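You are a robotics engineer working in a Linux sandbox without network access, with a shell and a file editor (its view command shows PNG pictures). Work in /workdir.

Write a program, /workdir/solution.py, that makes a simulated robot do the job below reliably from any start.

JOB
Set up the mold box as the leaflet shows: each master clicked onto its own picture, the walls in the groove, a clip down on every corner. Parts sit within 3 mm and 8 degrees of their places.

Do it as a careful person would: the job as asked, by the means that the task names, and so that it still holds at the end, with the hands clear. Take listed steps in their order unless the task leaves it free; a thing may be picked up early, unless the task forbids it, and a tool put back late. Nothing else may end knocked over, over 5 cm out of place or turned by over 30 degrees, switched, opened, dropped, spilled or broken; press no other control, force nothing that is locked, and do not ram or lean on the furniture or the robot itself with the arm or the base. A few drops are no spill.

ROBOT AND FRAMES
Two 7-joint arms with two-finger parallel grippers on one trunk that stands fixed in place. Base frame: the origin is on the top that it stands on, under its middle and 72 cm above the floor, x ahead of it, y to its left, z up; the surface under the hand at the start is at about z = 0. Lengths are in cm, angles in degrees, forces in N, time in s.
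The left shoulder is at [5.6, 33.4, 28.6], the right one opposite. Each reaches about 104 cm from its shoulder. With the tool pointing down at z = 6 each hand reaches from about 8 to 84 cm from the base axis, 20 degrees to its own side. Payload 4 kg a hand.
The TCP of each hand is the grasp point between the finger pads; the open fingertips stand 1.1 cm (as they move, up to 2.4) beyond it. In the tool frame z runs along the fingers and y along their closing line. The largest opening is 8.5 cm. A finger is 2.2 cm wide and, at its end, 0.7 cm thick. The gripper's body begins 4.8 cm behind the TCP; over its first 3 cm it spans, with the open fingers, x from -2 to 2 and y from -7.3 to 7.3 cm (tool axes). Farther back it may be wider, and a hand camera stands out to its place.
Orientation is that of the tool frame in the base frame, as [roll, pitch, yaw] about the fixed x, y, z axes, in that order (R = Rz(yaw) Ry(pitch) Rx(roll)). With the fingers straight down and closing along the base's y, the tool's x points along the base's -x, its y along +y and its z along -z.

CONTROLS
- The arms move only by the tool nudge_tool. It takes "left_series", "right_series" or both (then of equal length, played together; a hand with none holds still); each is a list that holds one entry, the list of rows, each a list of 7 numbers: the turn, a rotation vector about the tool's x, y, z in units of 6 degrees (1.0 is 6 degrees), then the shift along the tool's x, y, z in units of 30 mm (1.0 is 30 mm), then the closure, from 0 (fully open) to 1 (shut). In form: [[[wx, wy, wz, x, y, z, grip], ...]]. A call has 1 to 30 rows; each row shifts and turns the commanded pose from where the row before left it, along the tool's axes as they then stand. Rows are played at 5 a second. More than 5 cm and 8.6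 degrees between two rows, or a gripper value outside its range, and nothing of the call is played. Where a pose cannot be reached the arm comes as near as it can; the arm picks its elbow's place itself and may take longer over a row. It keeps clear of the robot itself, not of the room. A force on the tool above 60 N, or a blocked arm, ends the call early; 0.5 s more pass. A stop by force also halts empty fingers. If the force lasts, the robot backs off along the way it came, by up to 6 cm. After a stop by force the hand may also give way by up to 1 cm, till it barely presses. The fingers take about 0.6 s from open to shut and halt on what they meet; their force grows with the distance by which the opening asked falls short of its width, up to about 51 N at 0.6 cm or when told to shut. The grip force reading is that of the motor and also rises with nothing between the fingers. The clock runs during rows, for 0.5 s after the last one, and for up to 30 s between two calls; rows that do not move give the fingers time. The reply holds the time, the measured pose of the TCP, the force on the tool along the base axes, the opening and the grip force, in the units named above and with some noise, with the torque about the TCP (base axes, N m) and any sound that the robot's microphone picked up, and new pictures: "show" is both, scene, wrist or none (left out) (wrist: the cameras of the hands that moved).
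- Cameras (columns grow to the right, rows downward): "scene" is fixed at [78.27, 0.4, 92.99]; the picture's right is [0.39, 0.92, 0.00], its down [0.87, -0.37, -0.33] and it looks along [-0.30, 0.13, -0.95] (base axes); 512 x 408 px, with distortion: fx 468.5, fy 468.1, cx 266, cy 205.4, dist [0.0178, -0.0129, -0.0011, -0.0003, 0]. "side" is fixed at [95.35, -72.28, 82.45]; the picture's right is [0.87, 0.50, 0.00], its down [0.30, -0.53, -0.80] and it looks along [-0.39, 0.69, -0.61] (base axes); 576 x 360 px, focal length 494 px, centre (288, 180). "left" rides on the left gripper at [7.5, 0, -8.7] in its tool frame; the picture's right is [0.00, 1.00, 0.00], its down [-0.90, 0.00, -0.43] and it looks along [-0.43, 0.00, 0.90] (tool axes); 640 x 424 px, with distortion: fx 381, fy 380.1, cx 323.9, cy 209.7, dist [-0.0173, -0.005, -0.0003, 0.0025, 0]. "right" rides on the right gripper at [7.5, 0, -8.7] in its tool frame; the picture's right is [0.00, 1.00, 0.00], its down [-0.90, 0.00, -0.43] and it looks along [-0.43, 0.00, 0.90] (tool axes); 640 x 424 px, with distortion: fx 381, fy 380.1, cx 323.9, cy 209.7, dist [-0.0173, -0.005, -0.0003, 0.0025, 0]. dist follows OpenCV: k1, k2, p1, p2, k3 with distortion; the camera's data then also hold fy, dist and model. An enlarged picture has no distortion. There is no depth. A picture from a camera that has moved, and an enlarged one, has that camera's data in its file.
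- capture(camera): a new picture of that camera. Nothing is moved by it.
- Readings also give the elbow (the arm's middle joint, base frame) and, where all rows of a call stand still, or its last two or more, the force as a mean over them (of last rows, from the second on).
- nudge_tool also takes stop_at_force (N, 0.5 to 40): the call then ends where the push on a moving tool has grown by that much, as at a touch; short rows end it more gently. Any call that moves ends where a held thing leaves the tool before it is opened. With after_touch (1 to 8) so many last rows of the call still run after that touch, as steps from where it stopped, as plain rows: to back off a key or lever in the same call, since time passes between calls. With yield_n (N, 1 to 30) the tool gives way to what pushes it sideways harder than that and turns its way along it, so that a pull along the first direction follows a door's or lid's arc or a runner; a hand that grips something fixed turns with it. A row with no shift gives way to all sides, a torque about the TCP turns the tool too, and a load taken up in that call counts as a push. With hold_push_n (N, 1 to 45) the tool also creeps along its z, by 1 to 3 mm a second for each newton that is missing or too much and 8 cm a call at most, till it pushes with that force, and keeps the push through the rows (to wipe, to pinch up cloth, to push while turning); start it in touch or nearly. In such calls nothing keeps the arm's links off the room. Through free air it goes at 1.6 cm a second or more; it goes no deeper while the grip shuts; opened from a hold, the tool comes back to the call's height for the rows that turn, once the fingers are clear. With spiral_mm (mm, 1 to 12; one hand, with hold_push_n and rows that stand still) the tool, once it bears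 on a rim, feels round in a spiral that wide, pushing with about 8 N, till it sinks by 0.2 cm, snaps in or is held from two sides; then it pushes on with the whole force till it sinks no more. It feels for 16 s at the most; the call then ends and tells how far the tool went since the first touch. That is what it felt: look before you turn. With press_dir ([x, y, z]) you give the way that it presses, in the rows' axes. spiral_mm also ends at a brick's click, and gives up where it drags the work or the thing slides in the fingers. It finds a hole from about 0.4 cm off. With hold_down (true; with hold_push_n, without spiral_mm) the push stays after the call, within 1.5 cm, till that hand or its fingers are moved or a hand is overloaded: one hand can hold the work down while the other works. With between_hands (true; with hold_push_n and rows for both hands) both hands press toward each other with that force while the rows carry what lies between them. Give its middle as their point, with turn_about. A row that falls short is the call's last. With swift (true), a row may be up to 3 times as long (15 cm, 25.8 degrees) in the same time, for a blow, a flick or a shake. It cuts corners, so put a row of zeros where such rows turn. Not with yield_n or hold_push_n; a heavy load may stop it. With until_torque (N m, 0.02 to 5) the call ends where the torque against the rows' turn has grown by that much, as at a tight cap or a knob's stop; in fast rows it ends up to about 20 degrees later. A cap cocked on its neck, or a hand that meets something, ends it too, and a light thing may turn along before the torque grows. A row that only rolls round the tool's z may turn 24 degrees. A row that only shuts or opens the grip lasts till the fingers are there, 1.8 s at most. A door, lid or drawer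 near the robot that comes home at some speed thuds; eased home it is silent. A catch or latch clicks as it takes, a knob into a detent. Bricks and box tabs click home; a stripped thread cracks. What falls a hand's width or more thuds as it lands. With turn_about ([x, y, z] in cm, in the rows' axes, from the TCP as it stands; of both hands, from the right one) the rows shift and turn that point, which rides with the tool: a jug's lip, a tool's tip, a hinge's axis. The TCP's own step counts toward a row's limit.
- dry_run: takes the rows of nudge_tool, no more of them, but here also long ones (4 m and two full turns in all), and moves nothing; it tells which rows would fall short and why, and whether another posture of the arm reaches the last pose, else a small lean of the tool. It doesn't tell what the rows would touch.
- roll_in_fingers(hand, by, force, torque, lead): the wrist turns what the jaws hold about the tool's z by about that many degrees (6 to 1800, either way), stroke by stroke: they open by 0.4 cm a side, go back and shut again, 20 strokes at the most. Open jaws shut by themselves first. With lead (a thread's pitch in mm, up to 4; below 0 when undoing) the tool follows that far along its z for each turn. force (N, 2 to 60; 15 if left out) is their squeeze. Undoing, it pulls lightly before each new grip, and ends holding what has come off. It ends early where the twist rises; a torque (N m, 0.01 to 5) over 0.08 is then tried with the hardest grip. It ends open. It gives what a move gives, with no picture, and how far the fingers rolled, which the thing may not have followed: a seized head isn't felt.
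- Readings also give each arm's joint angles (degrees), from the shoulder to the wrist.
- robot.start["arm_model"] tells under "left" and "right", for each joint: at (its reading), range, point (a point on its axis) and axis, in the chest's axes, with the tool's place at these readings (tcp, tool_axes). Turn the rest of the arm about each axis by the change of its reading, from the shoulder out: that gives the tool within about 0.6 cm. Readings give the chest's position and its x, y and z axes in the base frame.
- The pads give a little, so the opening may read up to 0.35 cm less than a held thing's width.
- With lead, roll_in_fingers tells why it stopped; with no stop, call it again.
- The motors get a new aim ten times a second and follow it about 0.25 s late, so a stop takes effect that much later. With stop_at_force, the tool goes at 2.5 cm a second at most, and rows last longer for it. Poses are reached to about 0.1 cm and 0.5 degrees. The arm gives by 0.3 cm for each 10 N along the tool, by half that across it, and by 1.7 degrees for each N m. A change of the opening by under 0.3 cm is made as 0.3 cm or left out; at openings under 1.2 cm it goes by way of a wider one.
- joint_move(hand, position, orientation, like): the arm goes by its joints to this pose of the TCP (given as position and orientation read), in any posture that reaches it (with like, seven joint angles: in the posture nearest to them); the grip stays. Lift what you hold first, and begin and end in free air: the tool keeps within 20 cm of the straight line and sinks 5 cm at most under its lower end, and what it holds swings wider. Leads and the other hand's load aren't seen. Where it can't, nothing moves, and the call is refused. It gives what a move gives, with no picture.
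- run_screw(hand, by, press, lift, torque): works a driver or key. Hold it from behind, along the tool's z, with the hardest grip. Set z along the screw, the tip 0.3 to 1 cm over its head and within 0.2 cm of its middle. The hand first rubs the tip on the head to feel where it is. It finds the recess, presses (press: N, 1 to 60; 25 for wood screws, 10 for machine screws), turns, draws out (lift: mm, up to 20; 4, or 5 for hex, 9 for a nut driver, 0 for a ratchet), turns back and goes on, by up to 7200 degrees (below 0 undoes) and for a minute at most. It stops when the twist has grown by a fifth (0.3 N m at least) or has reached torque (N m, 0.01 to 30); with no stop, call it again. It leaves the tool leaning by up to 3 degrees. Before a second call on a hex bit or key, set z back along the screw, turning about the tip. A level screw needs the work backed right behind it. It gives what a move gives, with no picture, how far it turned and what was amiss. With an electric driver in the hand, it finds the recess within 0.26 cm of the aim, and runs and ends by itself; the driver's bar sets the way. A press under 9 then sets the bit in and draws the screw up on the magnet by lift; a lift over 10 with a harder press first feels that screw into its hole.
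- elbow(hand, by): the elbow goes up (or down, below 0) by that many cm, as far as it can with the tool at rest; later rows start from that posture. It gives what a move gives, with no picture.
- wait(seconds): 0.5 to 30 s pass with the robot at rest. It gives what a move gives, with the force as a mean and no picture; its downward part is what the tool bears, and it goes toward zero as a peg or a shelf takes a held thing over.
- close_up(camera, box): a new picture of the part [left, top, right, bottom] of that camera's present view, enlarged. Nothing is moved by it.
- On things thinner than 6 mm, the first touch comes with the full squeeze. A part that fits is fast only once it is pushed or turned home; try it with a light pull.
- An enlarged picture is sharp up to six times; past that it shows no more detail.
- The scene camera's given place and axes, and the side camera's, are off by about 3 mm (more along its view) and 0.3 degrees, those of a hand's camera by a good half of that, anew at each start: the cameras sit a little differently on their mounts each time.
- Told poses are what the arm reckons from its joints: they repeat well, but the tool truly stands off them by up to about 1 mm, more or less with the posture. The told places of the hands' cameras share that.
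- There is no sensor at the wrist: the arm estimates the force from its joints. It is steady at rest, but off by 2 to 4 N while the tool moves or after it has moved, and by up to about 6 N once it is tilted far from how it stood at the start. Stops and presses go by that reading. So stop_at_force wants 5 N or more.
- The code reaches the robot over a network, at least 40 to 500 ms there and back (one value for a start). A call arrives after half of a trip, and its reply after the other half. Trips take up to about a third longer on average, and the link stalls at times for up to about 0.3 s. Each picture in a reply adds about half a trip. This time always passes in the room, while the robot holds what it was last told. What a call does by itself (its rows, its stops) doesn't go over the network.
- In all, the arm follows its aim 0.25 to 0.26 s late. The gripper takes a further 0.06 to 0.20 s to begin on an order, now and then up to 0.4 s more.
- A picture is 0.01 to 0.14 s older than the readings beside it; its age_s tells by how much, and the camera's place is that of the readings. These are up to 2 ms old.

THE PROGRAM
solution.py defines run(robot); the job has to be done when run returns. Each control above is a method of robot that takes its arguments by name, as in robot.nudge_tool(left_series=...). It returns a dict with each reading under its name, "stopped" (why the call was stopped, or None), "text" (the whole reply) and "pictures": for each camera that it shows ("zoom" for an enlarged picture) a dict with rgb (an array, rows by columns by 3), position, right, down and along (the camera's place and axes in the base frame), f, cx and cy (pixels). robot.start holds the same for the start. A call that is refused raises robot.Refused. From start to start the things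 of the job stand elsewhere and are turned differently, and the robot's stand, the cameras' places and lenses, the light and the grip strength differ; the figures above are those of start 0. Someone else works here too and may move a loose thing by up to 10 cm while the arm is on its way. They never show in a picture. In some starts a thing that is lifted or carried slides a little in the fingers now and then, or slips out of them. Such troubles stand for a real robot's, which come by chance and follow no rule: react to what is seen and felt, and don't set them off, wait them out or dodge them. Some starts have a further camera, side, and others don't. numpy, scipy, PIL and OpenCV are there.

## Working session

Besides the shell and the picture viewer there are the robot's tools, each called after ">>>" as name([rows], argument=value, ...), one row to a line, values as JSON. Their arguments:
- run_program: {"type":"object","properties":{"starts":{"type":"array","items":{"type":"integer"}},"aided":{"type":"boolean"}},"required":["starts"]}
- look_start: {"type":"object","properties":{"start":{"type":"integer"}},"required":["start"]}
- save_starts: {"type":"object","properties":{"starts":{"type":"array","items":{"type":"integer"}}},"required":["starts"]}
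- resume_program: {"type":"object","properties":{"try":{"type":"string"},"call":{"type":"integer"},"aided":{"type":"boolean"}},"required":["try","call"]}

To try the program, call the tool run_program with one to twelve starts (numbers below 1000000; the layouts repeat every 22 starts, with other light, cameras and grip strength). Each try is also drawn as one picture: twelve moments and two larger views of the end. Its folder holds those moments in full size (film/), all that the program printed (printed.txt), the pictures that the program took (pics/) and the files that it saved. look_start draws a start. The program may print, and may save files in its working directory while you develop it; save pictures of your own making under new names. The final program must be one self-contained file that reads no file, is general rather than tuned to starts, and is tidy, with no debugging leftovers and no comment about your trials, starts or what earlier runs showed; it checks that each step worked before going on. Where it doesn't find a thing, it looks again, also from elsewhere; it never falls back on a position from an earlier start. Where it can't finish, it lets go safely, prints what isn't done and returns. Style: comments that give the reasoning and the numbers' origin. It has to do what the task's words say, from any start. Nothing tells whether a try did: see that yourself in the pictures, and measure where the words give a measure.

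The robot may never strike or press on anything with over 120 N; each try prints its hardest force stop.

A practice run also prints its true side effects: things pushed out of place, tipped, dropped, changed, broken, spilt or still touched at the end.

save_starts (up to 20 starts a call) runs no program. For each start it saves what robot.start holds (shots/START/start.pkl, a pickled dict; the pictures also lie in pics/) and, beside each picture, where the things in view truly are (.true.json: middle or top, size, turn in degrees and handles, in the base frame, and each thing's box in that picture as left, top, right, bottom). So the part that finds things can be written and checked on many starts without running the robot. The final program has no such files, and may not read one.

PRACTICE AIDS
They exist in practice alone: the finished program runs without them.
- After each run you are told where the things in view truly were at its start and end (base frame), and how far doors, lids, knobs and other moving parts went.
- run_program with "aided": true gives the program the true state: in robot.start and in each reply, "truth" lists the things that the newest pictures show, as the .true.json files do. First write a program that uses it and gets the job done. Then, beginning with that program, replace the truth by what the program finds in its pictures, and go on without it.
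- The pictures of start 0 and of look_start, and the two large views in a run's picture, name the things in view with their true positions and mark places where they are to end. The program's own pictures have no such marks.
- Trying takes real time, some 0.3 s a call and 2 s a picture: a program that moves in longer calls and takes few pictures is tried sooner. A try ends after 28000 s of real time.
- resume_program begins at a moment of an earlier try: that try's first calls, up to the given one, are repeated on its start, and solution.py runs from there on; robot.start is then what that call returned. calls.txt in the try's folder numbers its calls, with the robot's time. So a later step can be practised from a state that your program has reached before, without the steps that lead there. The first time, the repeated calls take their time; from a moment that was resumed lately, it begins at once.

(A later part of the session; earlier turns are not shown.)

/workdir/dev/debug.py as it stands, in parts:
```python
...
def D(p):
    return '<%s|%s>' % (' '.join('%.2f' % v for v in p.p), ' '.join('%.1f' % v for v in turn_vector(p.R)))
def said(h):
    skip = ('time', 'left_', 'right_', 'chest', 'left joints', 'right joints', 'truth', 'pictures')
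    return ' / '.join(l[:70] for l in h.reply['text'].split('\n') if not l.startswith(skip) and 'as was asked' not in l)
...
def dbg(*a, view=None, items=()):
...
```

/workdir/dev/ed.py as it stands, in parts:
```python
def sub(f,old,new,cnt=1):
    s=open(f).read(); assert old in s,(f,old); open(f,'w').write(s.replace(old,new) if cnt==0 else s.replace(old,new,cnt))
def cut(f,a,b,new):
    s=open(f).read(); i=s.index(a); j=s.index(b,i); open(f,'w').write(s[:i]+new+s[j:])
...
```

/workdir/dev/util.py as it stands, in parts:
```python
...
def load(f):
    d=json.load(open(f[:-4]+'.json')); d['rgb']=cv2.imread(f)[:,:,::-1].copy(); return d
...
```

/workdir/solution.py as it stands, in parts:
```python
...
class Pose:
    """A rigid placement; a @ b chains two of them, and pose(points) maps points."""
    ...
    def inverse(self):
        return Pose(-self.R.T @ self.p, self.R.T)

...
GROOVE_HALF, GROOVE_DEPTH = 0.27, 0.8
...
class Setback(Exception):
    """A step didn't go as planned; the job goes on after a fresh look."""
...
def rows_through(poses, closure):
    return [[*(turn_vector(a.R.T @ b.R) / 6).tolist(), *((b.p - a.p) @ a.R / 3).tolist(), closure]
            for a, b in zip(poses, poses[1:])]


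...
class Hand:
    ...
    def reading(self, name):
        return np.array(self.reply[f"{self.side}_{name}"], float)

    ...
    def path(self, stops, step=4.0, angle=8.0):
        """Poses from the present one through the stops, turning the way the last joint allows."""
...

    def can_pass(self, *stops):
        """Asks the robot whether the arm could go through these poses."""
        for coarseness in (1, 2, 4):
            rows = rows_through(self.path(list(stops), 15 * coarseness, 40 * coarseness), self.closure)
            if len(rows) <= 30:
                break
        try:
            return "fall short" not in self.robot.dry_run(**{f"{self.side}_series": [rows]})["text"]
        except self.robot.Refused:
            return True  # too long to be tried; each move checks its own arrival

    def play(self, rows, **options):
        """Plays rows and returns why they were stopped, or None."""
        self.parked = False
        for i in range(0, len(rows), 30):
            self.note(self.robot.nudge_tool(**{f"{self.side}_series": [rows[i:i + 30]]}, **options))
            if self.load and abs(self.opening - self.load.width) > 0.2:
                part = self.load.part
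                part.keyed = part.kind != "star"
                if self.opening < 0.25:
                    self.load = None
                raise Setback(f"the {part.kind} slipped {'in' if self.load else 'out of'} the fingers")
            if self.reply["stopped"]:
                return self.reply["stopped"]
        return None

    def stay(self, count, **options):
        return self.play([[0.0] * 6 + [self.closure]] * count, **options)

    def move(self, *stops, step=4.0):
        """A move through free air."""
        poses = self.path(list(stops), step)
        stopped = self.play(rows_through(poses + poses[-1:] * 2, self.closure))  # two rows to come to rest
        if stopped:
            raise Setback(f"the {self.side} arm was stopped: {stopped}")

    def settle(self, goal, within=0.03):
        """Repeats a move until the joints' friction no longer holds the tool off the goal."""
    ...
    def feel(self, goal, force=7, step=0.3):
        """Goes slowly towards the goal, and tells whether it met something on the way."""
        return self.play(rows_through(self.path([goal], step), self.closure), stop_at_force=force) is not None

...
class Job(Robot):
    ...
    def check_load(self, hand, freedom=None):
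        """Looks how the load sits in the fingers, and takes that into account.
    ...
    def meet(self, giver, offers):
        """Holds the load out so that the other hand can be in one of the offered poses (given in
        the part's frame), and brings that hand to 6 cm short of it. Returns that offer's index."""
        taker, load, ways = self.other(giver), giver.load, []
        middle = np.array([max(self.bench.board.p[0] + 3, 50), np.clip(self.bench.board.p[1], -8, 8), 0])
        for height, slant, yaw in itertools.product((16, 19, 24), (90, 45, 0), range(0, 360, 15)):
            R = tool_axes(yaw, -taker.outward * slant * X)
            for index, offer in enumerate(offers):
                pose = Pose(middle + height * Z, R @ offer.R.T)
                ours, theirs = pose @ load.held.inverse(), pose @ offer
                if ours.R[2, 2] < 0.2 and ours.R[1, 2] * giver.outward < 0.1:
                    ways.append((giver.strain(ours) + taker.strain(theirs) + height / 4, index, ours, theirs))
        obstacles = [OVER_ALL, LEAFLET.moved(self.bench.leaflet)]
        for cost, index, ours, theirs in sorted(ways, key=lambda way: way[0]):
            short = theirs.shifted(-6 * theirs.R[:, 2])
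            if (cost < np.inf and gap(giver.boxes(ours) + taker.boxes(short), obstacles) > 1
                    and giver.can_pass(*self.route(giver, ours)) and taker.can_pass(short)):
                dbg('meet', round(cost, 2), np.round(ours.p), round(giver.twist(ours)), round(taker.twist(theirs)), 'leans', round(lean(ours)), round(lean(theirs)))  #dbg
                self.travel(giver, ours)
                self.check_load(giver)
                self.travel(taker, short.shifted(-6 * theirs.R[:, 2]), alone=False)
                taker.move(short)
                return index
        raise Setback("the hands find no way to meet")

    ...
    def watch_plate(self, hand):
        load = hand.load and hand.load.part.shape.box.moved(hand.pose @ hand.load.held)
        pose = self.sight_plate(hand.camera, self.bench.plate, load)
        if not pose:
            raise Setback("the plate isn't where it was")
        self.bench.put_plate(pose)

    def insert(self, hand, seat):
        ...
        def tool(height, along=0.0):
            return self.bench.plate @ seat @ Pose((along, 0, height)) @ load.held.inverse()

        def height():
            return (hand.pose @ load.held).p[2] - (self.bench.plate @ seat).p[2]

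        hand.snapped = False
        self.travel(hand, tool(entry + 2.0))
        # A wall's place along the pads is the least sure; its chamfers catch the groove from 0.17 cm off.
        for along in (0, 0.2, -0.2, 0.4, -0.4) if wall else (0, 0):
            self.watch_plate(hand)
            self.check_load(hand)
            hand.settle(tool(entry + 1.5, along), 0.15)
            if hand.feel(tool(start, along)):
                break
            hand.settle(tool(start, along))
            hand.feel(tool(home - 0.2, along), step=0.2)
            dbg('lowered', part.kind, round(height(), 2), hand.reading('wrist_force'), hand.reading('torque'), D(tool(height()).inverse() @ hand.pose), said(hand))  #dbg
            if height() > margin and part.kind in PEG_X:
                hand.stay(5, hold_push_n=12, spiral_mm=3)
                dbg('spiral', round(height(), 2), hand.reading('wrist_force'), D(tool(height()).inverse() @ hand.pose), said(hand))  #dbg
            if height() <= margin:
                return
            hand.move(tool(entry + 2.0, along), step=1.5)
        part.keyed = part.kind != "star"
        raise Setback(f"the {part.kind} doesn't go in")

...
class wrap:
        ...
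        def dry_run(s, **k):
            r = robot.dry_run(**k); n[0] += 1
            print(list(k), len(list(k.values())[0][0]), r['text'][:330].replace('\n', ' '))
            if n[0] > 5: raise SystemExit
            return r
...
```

```bash
cd /workdir && cat src/30_vision.py; cat dev/build.sh; cat dev/debug.py
```

```text
# --------------------------------------------------------------------------------- vision

class View:
    """A picture without distortion, and the pose of its camera (right, down, along)."""

    def __init__(self, picture, correction=Pose(), blockers=()):
        rgb = np.ascontiguousarray(picture["rgb"], np.uint8)
        self.f = picture["f"]
        self.centre = np.array([picture["cx"], picture["cy"]]) - 0.5  # pixels count from a corner
        if "dist" in picture:
            K = np.array([[self.f, 0, self.centre[0]], [0, self.f, self.centre[1]], [0, 0, 1]])
            lens = K.copy()
            lens[1, 1] = picture.get("fy", self.f)
            rgb = cv2.undistort(rgb, lens, np.array(picture["dist"], float), None, K)
        self.rgb = rgb
        self.smooth = cv2.GaussianBlur(rgb.astype(np.float32), (0, 0), 0.9)
        self.size = np.array(rgb.shape[1::-1])
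        u, _, vt = np.linalg.svd(np.array([picture["right"], picture["down"], picture["along"]]).T)
        self.told = Pose(picture["position"], u @ vt)
        self.camera = self.told @ correction
        self.blockers = list(blockers)

    def project(self, points):
        local = (points - self.camera.p) @ self.camera.R
        return self.f * local[..., :2] / np.maximum(local[..., 2:], 1e-3) + self.centre

    def ray(self, pixel):
        return unit(self.camera.R @ np.append((pixel - self.centre) / self.f, 1))

    def on_level(self, pixel, z):
        ray = self.ray(pixel)
        return self.camera.p + ray * (z - self.camera.p[2]) / ray[2]

    def shows(self, points):
        pixels = self.project(points)
        seen = ((pixels > 3) & (pixels < self.size - 4)).all(1)
        for box in self.blockers:
            seen &= ~box.hides(points, self.camera.p)
        return seen

    def falls_on(self, boxes, points):
        """For each point, whether its line of sight meets one of the boxes, before or behind it."""
        eye = self.camera.p
        return np.any([np.zeros(len(points), bool)] + [box.hides(2 * points - eye, eye) for box in boxes], 0)

    def outline(self, points):
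        """The pixels within the outline of the points."""
        mask = np.zeros(self.rgb.shape[:2], np.uint8)
        cv2.fillConvexPoly(mask, cv2.convexHull(np.clip(self.project(points), -1e4, 1e4).round().astype(np.int32)), 1)
        return mask > 0

    def cover(self, image, points):
        """The image's mean over the outline of the points, and the area of that in square cm."""
        values = image[self.outline(points)]
        return (values.sum() / max(len(values), 1),
                len(values) * (np.linalg.norm(points.mean(0) - self.camera.p) / self.f) ** 2)

    def sample(self, pixels, image=None):
        pixels = np.asarray(pixels, np.float32)
        return cv2.remap(self.smooth if image is None else image, pixels[..., 0], pixels[..., 1],
                         cv2.INTER_LINEAR, borderMode=cv2.BORDER_REPLICATE)


EDGE_STEP = 3.0  # grey levels a pixel at which a step counts as half an edge; grain gives 1


def edge_offsets(shape, pose, view, reach):
    """Looks across each visible model edge, by about reach cm, for an edge in the picture.

    Returns the points, the direction in space in which each was measured, how far off the
    picture's edge lies (cm), how clear it is (0 to 1) and the length that the point stands for.
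    """
    index = np.flatnonzero(shape.visible(pose.inverse()(view.camera.p)))
    index = index[view.shows(pose(shape.points[index]))]
    points = pose(shape.points[index])
    if len(points) == 0:
        return points, points, *np.zeros((3, 0))
    pixels = view.project(points)
    along = view.project(points + 0.01 * shape.tangents[index] @ pose.R.T) - pixels
    scale = view.f / np.maximum((points - view.camera.p) @ view.camera.R[:, 2], 1.0)
    lengths = shape.lengths[index] * np.minimum(np.linalg.norm(along, axis=1) / (0.01 * scale), 1)
    along = unit(along)
    across = along[:, ::-1] * (1, -1)
    spread = np.maximum(reach * scale, 1.2)[:, None]
    steps = np.arange(-int(2.2 * spread.max()) - 3, int(2.2 * spread.max()) + 4)
    lines = pixels[:, None] + steps[:, None] * across[:, None]
    profile = sum(view.sample(lines + side * along[:, None]) for side in (-2, 0, 2)) / 3
    slope = np.linalg.norm(profile[:, 2:] - profile[:, :-2], axis=2) / 2
    before, here, after = slope[:, :-2], slope[:, 1:-1], slope[:, 2:]
    peak = (here >= before) & (here > after)
    offsets = steps[2:-2] + 0.5 * (before - after) / np.minimum(before - 2 * here + after, -1e-6)
    clear = peak * here ** 2 / (here ** 2 + EDGE_STEP ** 2) * np.exp(-0.5 * (offsets / spread) ** 2)
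    chosen = np.arange(len(points)), clear.argmax(1)
    normals = across @ view.camera.R[:, :2].T
    rays = points - view.camera.p
    normals -= np.outer((normals * rays).sum(1) / (rays @ view.camera.R[:, 2]), view.camera.R[:, 2])
    return points, normals, np.where(peak[chosen], offsets[chosen], 0) / scale, clear[chosen], lengths


class Fit:
    """A pose and how well the pictures bear it out.

    quality is the share of the model's visible edges that were found. merit ranks rival
    poses: it is the length of edge found less the length of edge missed.
    """

    def __init__(self, shape, pose, views, tolerance=0.04):
        found = [edge_offsets(shape, pose, view, tolerance)[3:] for view in views]
        clear, lengths = (np.concatenate(v) for v in zip(*found))
        self.pose = pose
        self.length = lengths.sum()
        self.quality = clear @ lengths / max(self.length, 1e-6)
        self.merit = (self.quality - 0.45) * self.length


def best(fits):
    return max(fits, key=lambda fit: fit.merit, default=None)


def solve(J, offsets, weights, reach, damping, pull=0.0):
    """The step that best explains the offsets; those that stay large count less."""
    step = np.zeros(J.shape[1])
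    for _ in range(4):
        trust = weights / (1 + ((offsets - J @ step) / (0.4 * reach)) ** 2)
        step = np.linalg.solve(J.T @ (J * trust[:, None]) + np.diag(damping), J.T @ (trust * offsets) + pull)
    return step


def nudged(pose, step):
    return Pose(pose.p + step[3:], turn(np.degrees(step[:3])) @ pose.R)


def motions(turns, shifts):
    """Rows (turn in radians, shift; base axes) for turning about and shifting along these axes."""
    return np.array([[*axis, 0, 0, 0] for axis in turns] + [[0, 0, 0, *axis] for axis in shifts])


def refine(shape, pose, views, reaches, freedom=np.eye(6)):
    """Draws the model's edges onto the pictures' edges, searching less far in each round."""
    for reach in reaches:
        points, normals, offsets, clear, lengths = (
            np.concatenate(v) for v in zip(*[edge_offsets(shape, pose, view, reach) for view in views]))
        if len(points) < 8:
            break
        J = np.c_[np.cross(points - pose.p, normals), normals] @ freedom.T
        damping = np.full(len(freedom), 0.02 * reach)  # holds still what the edges don't determine
        pose = nudged(pose, solve(J, offsets, lengths * clear, reach, damping) @ freedom)
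    return pose


def plate_in(view, guess):
    """The plate's pose for a camera whose own pose may be several millimetres off in any way."""
    ray = unit(guess.p - view.camera.p)
    guesses = [slid(PLATE, [guess.shifted(deeper * ray) @ flat(0, 0, 0, yaw) for yaw in (-1.5, 0, 1.5)], view, square(1.8, 0.1))
               for deeper in np.arange(-0.9, 1, 0.3)]
    return best([Fit(PLATE, refine(PLATE, guess, [view], COARSE + FINE), [view]) for guess in guesses]).pose


def calibrate(views, guess):
    """How a hand's camera sits on its mount, and where the plate is, from views all round it."""
    marks = border(GROOVE_X, GROOVE_Y, spacing=3)
    pixels = [view.project(plate_in(view, guess)(marks)) for view in views]
    play = np.repeat([np.radians(0.2), 0.2], 3)  # of the mount

    def misfit(x):
        errors = [x[3:] / play]
        for view, seen in zip(views, pixels):
            view.camera = view.told @ nudged(Pose(), x[3:])
            errors.append((view.project(nudged(guess, x[:3] @ SLIDING)(marks)) - seen).ravel() / 0.6)  # pixels
        return np.concatenate(errors)

    x = least_squares(misfit, np.zeros(9), x_scale=np.r_[0.01, 1, 1, play]).x
    misfit(x)
    return nudged(Pose(), x[3:]), nudged(guess, x[:3] @ SLIDING)


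SLIDING = motions([Z], [X, Y])  # of what lies on a level surface
COARSE, FINE = (0.2, 0.14, 0.1, 0.07), (0.07, 0.05, 0.035, 0.025, 0.025)
BINS = 8  # edge directions that the searches tell apart


def edge_maps(image, blur):
    """For each of BINS directions, how near each pixel is to an edge that runs that way."""
    gx, gy = (cv2.Sobel(image, cv2.CV_32F, *order, scale=1 / 8) for order in ((1, 0), (0, 1)))
    xx, yy, xy = (gx * gx).sum(2), (gy * gy).sum(2), (gx * gy).sum(2)
    strength, direction = xx + yy, 0.5 * np.arctan2(2 * xy, xx - yy) + np.pi / 2
    strength = strength / (strength + (2 * EDGE_STEP) ** 2)
    return np.array([cv2.GaussianBlur(strength * np.cos(direction - np.pi * k / BINS) ** 12, (0, 0), blur)
                     for k in range(BINS)], np.float32)


def direction_bins(along):
    return np.round(np.arctan2(along[..., 1], along[..., 0]) * BINS / np.pi).astype(int) % BINS


def slid(shape, poses, view, shifts):
    """Of all the poses under all the shifts, the one whose edges lie best on the picture's.

    Unlike refine, this isn't caught by a neighbouring edge that runs the same way.
    """
    maps = edge_maps(view.smooth, max(0.05 * view.f / np.linalg.norm(poses[0].p - view.camera.p), 1.2))
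    found = []
    for pose in poses:
        index = np.flatnonzero(shape.visible(pose.inverse()(view.camera.p)))
        index = index[view.shows(pose(shape.points[index]))]
        points = pose(shape.points[index])
        along = view.project(points + 0.01 * shape.tangents[index] @ pose.R.T) - view.project(points)
        pixels = np.clip(np.round(view.project(points + shifts[:, None])).astype(int), 0, view.size - 1)
        scores = maps[direction_bins(along), pixels[..., 1], pixels[..., 0]] @ (
            shape.lengths[index] * np.linalg.norm(along, axis=1))
        found.append((scores.max(), pose.shifted(shifts[scores.argmax()])))
    return max(found, key=lambda pair: pair[0])[1]


def sphere(count):
    """Directions spread evenly over the sphere."""
    z = 1 - (2 * np.arange(count) + 1) / count
    a = np.pi * (3 - 5 ** 0.5) * np.arange(count)
    return np.c_[np.sqrt(1 - z * z) * np.cos(a), np.sqrt(1 - z * z) * np.sin(a), z]


def search(shape, view, near, slack, count, attitudes=None):
    """The likeliest poses of a part within slack cm of near, in one of the attitudes or in any.

    The picture is re-projected to look straight at the part. Its edges as seen from each
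    direction (12 degrees apart) are then tried at every roll and shift.
    """
    scale, roll = (12, 10) if shape.radius < 3 else (5, 5)  # pixels a centimetre; degrees
    distance = np.linalg.norm(near - view.camera.p)
    axes = turn(swing(view.camera.R[:, 2], near - view.camera.p)) @ view.camera.R
    shifts = int(slack * scale)
    half = int(1.2 * shape.radius * scale) + shifts + 2
    grid = (np.mgrid[-half:half + 1, -half:half + 1][::-1].transpose(1, 2, 0) / scale) @ axes[:, :2].T + near
    blurred = cv2.GaussianBlur(view.smooth, (0, 0), 0.35 * view.f / distance / scale)
    maps = edge_maps(view.sample(view.project(grid), blurred), 0.8)
    maps = (maps - 0.12) * view.shows(grid.reshape(-1, 3)).reshape(grid.shape[:2])
    windows = np.lib.stride_tricks.sliding_window_view(maps, (2 * shifts + 1,) * 2, axis=(1, 2))
    if attitudes is None:
        rolls = turn(np.outer(np.arange(0, 360, roll), Z))
        facings = [rolls @ turn(swing(eye, -Z)) for eye in sphere(290)
                   if heading(eye) % 360 <= 360 / len(shape.symmetry)]
    else:
        facings = [(axes.T @ R)[None] for R in attitudes]
    guesses = []
    for facing in facings:
        seen = np.flatnonzero(shape.visible(-distance * facing[0, 2]))
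        points = shape.points[seen] @ facing.swapaxes(1, 2)
        along = shape.tangents[seen] @ facing.swapaxes(1, 2)
        weights = (shape.lengths[seen] * np.linalg.norm(along[0, :, :2], axis=1)).astype(np.float32)
        cells = np.round(scale * points[..., :2] / (1 + points[..., 2:] / distance)).astype(int) + half - shifts
        cells = np.clip(cells, 0, windows.shape[1] - 1)
        scores = np.einsum("rnij,n->rij", windows[direction_bins(along), cells[..., 1], cells[..., 0]], weights)
        scores = scores.reshape(len(facing), -1)
        guesses += zip(scores.max(1), scores.argmax(1), facing)
    guesses.sort(key=lambda guess: -guess[0])
    poses = [Pose(near + axes[:, :2] @ (np.array(divmod(shift, 2 * shifts + 1)[::-1]) - shifts) / scale, axes @ R)
             for _, shift, R in guesses[:40 * count]]
    return distinct(shape, poses, count)


def scan(view, image, inside, outside, places, yaws):
    """Of the level poses on a grid, the one in which the image is evenly high at the inside
    points and evenly low at the outside ones."""
    found = []
    for yaw in yaws:
        values = []
        for points in (inside, outside):
            points = places[:, None] + points @ turn(yaw * Z).T
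            hidden = ~view.shows(points.reshape(-1, 3)).reshape(points.shape[:2])
            values.append(np.ma.array(view.sample(view.project(points), image), mask=hidden))
        high, low = values
        scores = (high.mean(1) - low.mean(1) - (high.std(1) + low.std(1)) / 2) * high.count(1) ** 0.3
        found.append((scores.filled(-1e9).max(), yaw, scores.filled(-1e9).argmax()))
    _, yaw, index = max(found)
    return flat(*places[index], yaw)


def lattice(xs, ys, z):
    return np.array([(x, y, z) for x in xs for y in ys])


def square(half, step):
    return lattice(*[np.arange(-half, half + step / 2, step)] * 2, 0)


def border(a, b, z=0.0, spacing=2.0):
    """Points along a level rectangle."""
    return Shape(drawn(rectangle(a, b), z), spacing=spacing).points


def alike(shape, a, b, distance=0.4, angle=20):
    return np.linalg.norm(a.p - b.p) < distance and turned(shape.nearest_twin(a, b), b) < angle


def distinct(shape, poses, count):
    kept = []
    for pose in poses:
        if len(kept) < count and not any(alike(shape, pose, other) for other in kept):
            kept.append(pose)
    return kept

#!/bin/bash
# usage: build.sh [extra files]  -> solution.py
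cd /workdir; cat src/*.py "$@" > solution.py; cat src/*.py > dev/lib.py


import builtins, time as _time, os as _os
_S = {'n': 0, 't': 0.0, 'truth': [], 'log': None, 'k': 0}
def D(p):
    return '<%s|%s>' % (' '.join('%.2f' % v for v in p.p), ' '.join('%.1f' % v for v in turn_vector(p.R)))
def said(h):
    skip = ('time', 'left_', 'right_', 'chest', 'left joints', 'right joints', 'truth', 'pictures')
    return ' / '.join(l[:70] for l in h.reply['text'].split('\n') if not l.startswith(skip) and 'as was asked' not in l)
def truth(kind, pose):
    c = [t for t in _S['truth'] if kind in t['name']]
    if not c: return ''
    t = min(c, key=lambda t: np.linalg.norm(t['centre'] - pose.p))
    return 'TRUE %s y%s t%s' % (t['centre'], t['yaw'], t['tilt'])
def dbg(*a, view=None, items=()):
    if _S['log'] is None: _S['log'] = open('log.txt', 'w')
    tag = ''
    if view is not None:
        _S['k'] += 1; tag = '[o%03d]' % _S['k']
        im = view.rgb[:, :, ::-1].copy()
        for shape, pose in items:
            P = pose(shape.points[shape.visible(pose.inverse()(view.camera.p))]); P = P[view.shows(P)] if len(P) else P
            for u in view.project(P): cv2.circle(im, tuple(int(x) for x in np.round(u * 8)), 9, (0, 255, 0), -1, cv2.LINE_AA, 3)
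        cv2.imwrite('o%03d.jpg' % _S['k'], im, [cv2.IMWRITE_JPEG_QUALITY, 80])
    txt = ' '.join(str(x) for x in a).replace('np.float64', '').replace('np.float32', '').replace("'", '')
    builtins.print('#%d %.0fs' % (_S['n'], _S['t']), txt, tag, file=_S['log'], flush=True)
class wrap:
    def __init__(s, r): s._r = r
    def __getattr__(s, k):
        v = getattr(s._r, k)
        if k in ('start', 'Refused') or not callable(v): return v
        def f(**kw):
            _S['n'] += 1
            r = v(**kw)
            if 'time' in r: _S['t'] = r['time']
            if r.get('truth'): _S['truth'] = r['truth']
            extra = [l[:90] for l in r["text"].split("\n") if l.startswith(("sound", "heard", "stopped")) and "as was asked" not in l or 'out of reach' in l] if k != 'dry_run' else []
            if extra: dbg('  >', k, {a: b for a, b in kw.items() if 'series' not in a}, extra)
            return r
        return f

def too_many():
    _S['bad'] = _S.get('bad', 0) + 1
    return _S['bad'] >= 6
```

```bash
cd /workdir && cat /tmp/probe.py; ls runs | tail -5; cat runs/024*/printed.txt | head -20; cat dev/ed.py; cat dev/odd.py
```

```text
def run(robot):
    J = Job.__new__(Job); J.robot = robot; J.hands = []
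    for side in ('left', 'right'):
        h = Hand.__new__(Hand); h.robot, h.side, h.snapped, h.error = robot, side, False, Pose()
        h.note(robot.start); h.outward = 1 if side == 'left' else -1
        h.shoulder = np.array([5.6, 33.4 * h.outward, 28.6]); h.closure = 1.0 * (side == 'left'); h.parked = side == 'right'; h.load = None
        J.hands.append(h)
    J.bench = Bench(); J.bench.plate = flat(50, 0, 2.4, 90); J.bench.board = flat(49, 0, 1, 90); J.bench.leaflet = flat(26, 2.7, 0, 91)
    L, Rr = J.hands
    print(L.reading('joint angles'), L.reading('elbow'), Rr.reading('joint angles'), Rr.reading('position'))
    grip = min((g for g in GRIPS['star'] if g.neat), key=lambda g: turned(g.pose, Pose(R=turn((145.6, -105.8, 0)))) + g.cost)
    L.load = Load(Part('star', L.pose @ grip.pose.inverse()), grip.pose.inverse(), L.opening, grip)
    n = [0]
    class W:
        Refused = robot.Refused
        def dry_run(s, **k):
            r = robot.dry_run(**k); n[0] += 1
            print(list(k), len(list(k.values())[0][0]), r['text'][:330].replace('\n', ' '))
            if n[0] > 5: raise SystemExit
            return r
    L.robot = Rr.robot = W()
    J.travel = lambda *a, **k: (_ for _ in ()).throw(SystemExit)
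    try: J.meet(L, [Pose((0, 0, -1), turn(yaw * Z)) for yaw in range(0, 360, 30)])
    except SystemExit: pass
023_start27
023_start29
023_start35
023_start9
024_start9
[ 70.3  65.8  28.9  44.8 -27.2  73.9 -54. ] [19.58 -3.1  45.49] [  1.8   8.   19.   88.4  -2.3  84.  148.9] [ 42.11 -42.15  36.01]
['left_series'] 5 every row is in reach
['right_series'] 6 right hand would fall short: row 2, 3, 4, 5, 6 (row 2: the arm would meet the other arm; short by 1.4 cm and 6.0 degrees; no clear posture reaches the last pose from here; it does with the tool turned by [14.0, 0.0, -4.0] degrees about the base axes)
['left_series'] 6 every row is in reach
['right_series'] 6 right hand would fall short: row 2, 3, 4, 5, 6 (row 2: the arm would meet the other arm; short by 1.4 cm and 6.0 degrees; no clear posture reaches the last pose from here; it does with the tool turned by [14.0, 0.0, -4.0] degrees about the base axes)
['left_series'] 5 every row is in reach
['right_series'] 6 right hand would fall short: row 2, 3, 4, 5, 6 (row 2: the arm would meet the other arm; short by 1.2 cm and 5.0 degrees; no clear posture reaches the last pose from here; it does with the tool turned by [15.0, 0.0, 0.0] degrees about the base axes)
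def sub(f,old,new,cnt=1):
    s=open(f).read(); assert old in s,(f,old); open(f,'w').write(s.replace(old,new) if cnt==0 else s.replace(old,new,cnt))
def cut(f,a,b,new):
    s=open(f).read(); i=s.index(a); j=s.index(b,i); open(f,'w').write(s[:i]+new+s[j:])
P='src/10_pose.py';M='src/20_shapes.py';V='src/30_vision.py'; R='src/40_robot.py'; B='src/50_bench.py'; G='src/60_grips.py'; S='src/70_survey.py'; J='src/80_job.py'
import sys,re
def nums(s): return [float(x) for x in re.findall(r'-?\d+\.?\d*',s)]
for d in sys.argv[1:]:
    print('==',d); presses=[]; low=[]
    for l in open('runs/%s/log.txt'%d):
        l=l.rstrip(); w=l.split(); k=w[2]; show=False
        P=[nums(x) for x in re.findall(r'<([^>]*)>',l)]
        if k in('SETBACK','spiral','dragged','taken','rested','out'): show=True
        elif k=='>' : show='snap' not in l and 'stop_at_force' not in l
        elif k=='plate':
            q=max(nums(l[l.index('['):l.index(']')])); show=q<0.8 or (max(map(abs,P[0][:2]))>0.35 and w[3] not in('scene','side') and int(w[0][1:])>25)
        elif k=='sight':
            show='None' in l or nums(l[l.index('(('):])[0]<(0.6 if 'wall' in l else 0.74) or max(map(abs,P[1][:3]))>0.5
        elif k=='near': show=float(w[3])<0.68 or max(map(abs,P[1][:3]))>0.2
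        elif k=='load': show=float(w[3])<0.66 or max(map(abs,P[0][:3]))>0.3 or max(map(abs,P[0][3:]))>6
        elif k=='lowered':
            h=nums(l[l.index('lowered'):])[0]; low.append(h); show=h>(0.5 if 'clip' in l else 0.2)
        elif k=='sits': show=nums(l[l.index('sits'):])[0]<0.5 or max(map(abs,P[0][:2]))>0.25
        elif k=='teal': show=nums(l[l.index('teal'):])[0]<0.6
        elif k=='press': presses.append(round(nums(l[l.rindex('['):])[2]))
        elif k=='socket': v=sorted(nums(l[l.index('['):l.index(']')])); show=v[-1]-v[-2]<0.2
        elif k=='offer': show=float(w[3])<0.65
        elif k=='plan': show=float(re.search(r' (\d+\.\d+) grip',l).group(1))>0.9
        elif k=='spot': show='TRUE' in l and nums(l[l.index(', ('):])[0]>0.5 and sum((a-b)**2 for a,b in zip(P[0][:3],nums(l[l.index('TRUE'):])[:3]))>0.4
        if show: print(l[:190])
    print('press',presses,'low',low)
```

```bash
cd /workdir && cp -r src /tmp/src_c6 && cat > /tmp/e.py <<'EOF'
from ed import *
cut(R,'    def can_pass(self','    def play(self','''    def can_pass(self, *stops, alone=False):
        """Asks the robot whether the arm could go through these poses; with alone, as if the
        other arm weren't there."""
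        for coarseness in (1, 2, 4):
            rows = rows_through(self.path(list(stops), 15 * coarseness, 40 * coarseness), self.closure)
            if len(rows) <= 30:
                break
        try:
            text = self.robot.dry_run(**{f"{self.side}_series": [rows]})["text"]
        except self.robot.Refused:
            return True  # too long to be tried; each move checks its own arrival
        return "fall short" not in text or alone and "other arm" in text

''')
sub(J,"and taker.can_pass(short)):","and taker.can_pass(short, alone=True)):")
sub(J,"for cost, index, ours, theirs in sorted(ways, key=lambda way: way[0]):","for cost, index, ours, theirs in sorted(ways, key=lambda way: way[0])[:100]:")
cut(J,"        # A wall's place along the pads is the least sure","        part.keyed = part.kind != \"star\"\n        raise Setback(f\"the {part.kind} doesn't go in",'''        # A wall's place along the pads is the least sure; its chamfers catch the groove from 0.17 cm off.
        for along in (0, 0.25, -0.25) if wall else (0, 0):
            self.watch_plate(hand)
            self.check_load(hand)
            hand.settle(tool(entry + 1.5, along), 0.15)
            if hand.feel(tool(start, along)):
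                break
            hand.settle(tool(start, along))
            hand.feel(tool(home - 0.2, along), step=0.2)
            landed = height()
            dbg('lowered', part.kind, round(height(), 2), hand.reading('wrist_force'), hand.reading('torque'), D(tool(height()).inverse() @ hand.pose), said(hand))  #dbg
            if margin < landed < GROOVE_DEPTH + 1 and part.kind != "clip":  # on the peg, or on the groove's rim
                hand.stay(5, hold_push_n=12, spiral_mm=3)
                dbg('spiral', round(height(), 2), hand.reading('wrist_force'), D(tool(height()).inverse() @ hand.pose), said(hand))  #dbg
            if height() <= max(margin, landed - 0.6):
                return
            hand.move(tool(entry + 2.0, along), step=1.5)
''')
EOF
PYTHONPATH=dev:$PYTHONPATH python /tmp/e.py && dev/build.sh dev/debug.py && python - <<'EOF'
s=open('/workdir/solution.py').read()
old="return self.bench.plate @ seat @ Pose((along, 0, height)) @ load.held.inverse()"
assert old in s
s=s.replace(old,"return self.bench.plate @ seat @ Pose((along, 0.24 * (wall and along == 0 and height < 2.0 + 3 * (part.kind == 'short wall') * 0), height)) @ load.held.inverse()")
open('/workdir/solution.py','w').write(s)
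EOF
grep -n "lowered\|plan" runs/023_start20/log.txt | head -12
```

```text
17:#36 62s plan star right 1.21 grip <-0.14 0.05 2.13|105.8 -145.6 -0.0> 2.86 twists 189 235 leans 0 0 
31:#67 157s lowered star 0.06 [-0.1 -1.9  3.5] [ 0.26 -0.13  0.33] <-0.01 0.05 0.00|0.1 0.1 0.4>  
38:#81 174s plan heart right 1.07 grip <-0.00 -0.08 2.13|180.0 -0.0 0.0> 2.85 twists 281 124 leans 0 0 
47:#101 205s lowered heart 0.08 [0.7 0.  4. ] [-0.12  0.09  0.17] <0.01 0.01 -0.00|0.0 0.1 0.0>  
54:#115 221s plan drop right 0.05 grip <0.00 0.06 2.11|180.0 -0.0 0.0> 3.07 twists 112 130 leans 0 0 
63:#137 249s lowered drop 0.02 [-1.5 -1.6  8.4] [-0.07 -0.03  0.08] <-0.00 -0.04 0.00|-0.2 -0.0 0.0>  
70:#153 269s plan long wall right 0.11 grip <0.00 0.00 2.64|180.0 0.0 0.0> 0.5 twists 108 125 leans 0 0 
77:#171 296s lowered long wall 0.02 [-0.6 -0.3  4.6] [-0.11 -0.07  0.07] <0.07 0.03 -0.00|0.1 -0.1 -0.3>  
82:#176 299s plan long wall right 0.04 grip <0.00 0.00 2.64|180.0 0.0 0.0> 0.5 twists 111 130 leans 0 0 
89:#195 328s lowered long wall 0.03 [-1.3 -0.2  6.8] [-0.14 -0.25  0.11] <0.04 0.08 0.00|-0.2 -0.1 -0.1>  
94:#201 332s plan short wall right 0.35 grip <0.00 0.00 2.64|180.0 0.0 0.0> 0.5 twists 232 211 leans 0 0 
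101:#221 366s lowered short wall -0.08 [ 0.9 -0.7  6.4] [0.13 0.16 0.24] <0.02 0.02 0.00|0.1 0.0 -0.0>  
```

>>> run_program(starts=[9,20,1,0], aided=true)

```text
start 9: the program ran to its end; ended at 710 s after 464 calls; force stops 0; side effects: none; picture: runs/025_start9/film.png
truly, at the start (base frame, cm): long wall middle [50.5, -19.0, 3.4], turned 90.0 degrees; long wall middle [43.5, -19.0, 3.4], turned 90.0 degrees; short wall middle [44.0, 15.5, 3.4], turned -180.0 degrees; short wall middle [44.0, 22.5, 3.4], turned -180.0 degrees; corner clip middle [64.4, 6.3, 1.8], turned -90.0 degrees; corner clip middle [58.6, 12.9, 1.8], turned 138.0 degrees; corner clip middle [47.1, -10.9, 1.8], turned -16.0 degrees; corner clip middle [41.3, 0.4, 1.8], turned 67.0 degrees; heart master middle [63.3, -8.2, 1.6], turned 2.0 degrees; star master middle [38.6, -26.7, 1.6], turned 77.0 degrees; drop master middle [35.1, -4.0, 1.6], turned -122.0 degrees; mold base plate middle [50.0, 0.0, 2.0], turned 90.0 degrees; mold kit board middle [49.0, 0.0, 1.2], turned 90.0 degrees; mold box leaflet middle [17.0, 2.7, 13.3], turned 91.0 degrees
truly, at the end (base frame, cm): long wall middle [53.8, -0.3, 4.0], turned 91.0 degrees; long wall middle [45.3, -0.5, 4.0], turned 91.0 degrees; short wall middle [49.6, -6.4, 4.0], turned -179.0 degrees; short wall middle [49.4, 5.6, 4.0], turned -179.0 degrees; corner clip middle [53.9, -6.3, 6.2], turned -179.0 degrees; corner clip middle [45.2, 5.6, 6.2], turned -179.0 degrees; corner clip middle [45.3, -6.5, 6.2], turned 1.0 degrees; corner clip middle [53.7, 5.8, 6.2], turned -89.0 degrees; heart master middle [49.6, -4.1, 3.0], turned 91.0 degrees; star master middle [49.4, -0.4, 3.0], turned 91.0 degrees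; drop master middle [49.4, 3.3, 3.0], turned 91.0 degrees
Setback: the hands find no way to meet

start 20: the program ran to its end; ended at 775 s after 492 calls; force stops 0; side effects: none; picture: runs/025_start20/film.png
truly, at the start (base frame, cm): long wall middle [50.5, -19.0, 3.4], turned 90.0 degrees; long wall middle [43.5, -19.0, 3.4], turned 90.0 degrees; short wall middle [44.0, 15.5, 3.4], turned -180.0 degrees; short wall middle [44.0, 22.5, 3.4], turned -180.0 degrees; corner clip middle [48.4, 11.5, 1.8], turned 39.0 degrees; corner clip middle [41.2, 7.2, 1.8], turned -109.0 degrees; corner clip middle [57.0, 28.6, 1.8], turned -108.0 degrees; corner clip middle [66.7, 19.9, 1.3], turned -124.0 degrees; heart master middle [55.2, 11.5, 1.6], turned -59.0 degrees; star master middle [66.9, -6.4, 0.6], turned 123.0 degrees; drop master middle [39.8, 1.0, 1.6], turned 113.0 degrees; mold base plate middle [50.0, 0.0, 2.0], turned 90.0 degrees; mold kit board middle [49.0, 0.0, 1.2], turned 90.0 degrees; mold box leaflet middle [18.5, 2.0, 13.3], turned 96.0 degrees
truly, at the end (base frame, cm): long wall middle [53.7, -0.2, 4.0], turned 91.0 degrees; long wall middle [45.2, -0.4, 4.0], turned 91.0 degrees; short wall middle [49.6, -6.2, 4.0], turned -179.0 degrees; short wall middle [49.3, 5.7, 4.0], turned -179.0 degrees; corner clip middle [45.0, 5.6, 6.2], turned 2.0 degrees; corner clip middle [53.8, -6.1, 6.2], turned -179.0 degrees; corner clip middle [45.3, -6.3, 6.2], turned -179.0 degrees; corner clip middle [53.6, 5.8, 6.2], turned -179.0 degrees; heart master middle [49.6, -4.0, 3.0], turned 91.0 degrees; star master middle [49.3, -0.3, 3.0], turned 91.0 degrees; drop master middle [49.3, 3.4, 3.0], turned 91.0 degrees
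Setback: the clip slipped out of the fingers

start 1: the program ran to its end; ended at 741 s after 472 calls; force stops 0; side effects: none; picture: runs/025_start1/film.png
truly, at the start (base frame, cm): long wall middle [50.5, -9.0, 3.4], turned 90.0 degrees; long wall middle [43.5, -9.0, 3.4], turned 90.0 degrees; short wall middle [44.0, 25.5, 3.4], turned 180.0 degrees; short wall middle [44.0, 32.5, 3.4], turned 180.0 degrees; corner clip middle [37.1, 16.1, 1.8], turned -34.0 degrees; corner clip middle [56.3, 37.4, 1.8], turned 81.0 degrees; corner clip middle [56.6, 22.8, 1.8], turned 50.0 degrees; corner clip middle [38.7, 20.8, 1.8], turned 15.0 degrees; heart master middle [66.0, 4.4, 1.1], turned -79.0 degrees; star master middle [62.2, -5.3, 1.6], turned -55.0 degrees; drop master middle [67.0, -18.9, 0.6], turned -85.0 degrees; mold box leaflet middle [19.4, 4.2, 13.3], turned 86.0 degrees; mold base plate middle [50.0, 10.0, 2.0], turned 90.0 degrees; mold kit board middle [49.0, 10.0, 1.2], turned 90.0 degrees
truly, at the end (base frame, cm): long wall middle [45.4, 9.3, 4.0], turned 91.0 degrees; long wall middle [54.0, 9.5, 4.0], turned 91.0 degrees; short wall middle [49.9, 3.4, 4.0], turned -179.0 degrees; short wall middle [49.6, 15.3, 4.0], turned -179.0 degrees; corner clip middle [54.1, 3.5, 6.2], turned -89.0 degrees; corner clip middle [45.3, 15.3, 6.2], turned -178.0 degrees; corner clip middle [45.5, 3.3, 6.2], turned -179.0 degrees; corner clip middle [53.8, 15.4, 6.2], turned -90.0 degrees; heart master middle [49.9, 5.7, 3.0], turned 91.0 degrees; star master middle [49.5, 9.4, 3.0], turned 91.0 degrees; drop master middle [49.6, 13.1, 3.0], turned 91.0 degrees
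Setback: the star slipped out of the fingers

start 0: the program ran to its end; ended at 680 s after 431 calls; force stops 0; side effects: none; picture: runs/025_start0/film.png
truly, at the start (base frame, cm): long wall middle [50.5, -9.0, 3.4], turned 90.0 degrees; long wall middle [43.5, -9.0, 3.4], turned 90.0 degrees; short wall middle [44.0, 25.5, 3.4], turned 180.0 degrees; short wall middle [44.0, 32.5, 3.4], turned 180.0 degrees; corner clip middle [40.8, 3.2, 1.8], turned -119.0 degrees; corner clip middle [35.4, 35.5, 1.8], turned 131.0 degrees; corner clip middle [36.8, 22.5, 1.8], turned -164.0 degrees; corner clip middle [43.3, 38.3, 1.8], turned 18.0 degrees; heart master middle [35.3, 5.6, 1.6], turned 82.0 degrees; star master middle [58.8, -10.9, 1.6], turned 63.0 degrees; drop master middle [33.7, -6.6, 1.6], turned -120.0 degrees; mold base plate middle [50.0, 10.0, 2.0], turned 90.0 degrees; mold kit board middle [49.0, 10.0, 1.2], turned 90.0 degrees; mold box leaflet middle [17.4, 5.3, 13.3], turned 94.0 degrees
truly, at the end (base frame, cm): long wall middle [45.9, 10.5, 4.0], turned 90.0 degrees; long wall middle [54.4, 10.4, 4.0], turned 90.0 degrees; short wall middle [50.2, 4.4, 4.0], turned 180.0 degrees; short wall middle [50.2, 16.4, 4.0], turned 180.0 degrees; corner clip middle [46.0, 16.5, 6.2], turned -1.0 degrees; corner clip middle [54.4, 16.4, 6.2], turned -90.0 degrees; corner clip middle [54.4, 4.4, 6.2], turned 90.0 degrees; corner clip middle [45.9, 4.4, 6.2], turned 0.0 degrees; heart master middle [50.3, 6.7, 3.0], turned 89.0 degrees; star master middle [50.0, 10.4, 3.0], turned 90.0 degrees; drop master middle [50.1, 14.1, 3.0], turned 90.0 degrees
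```

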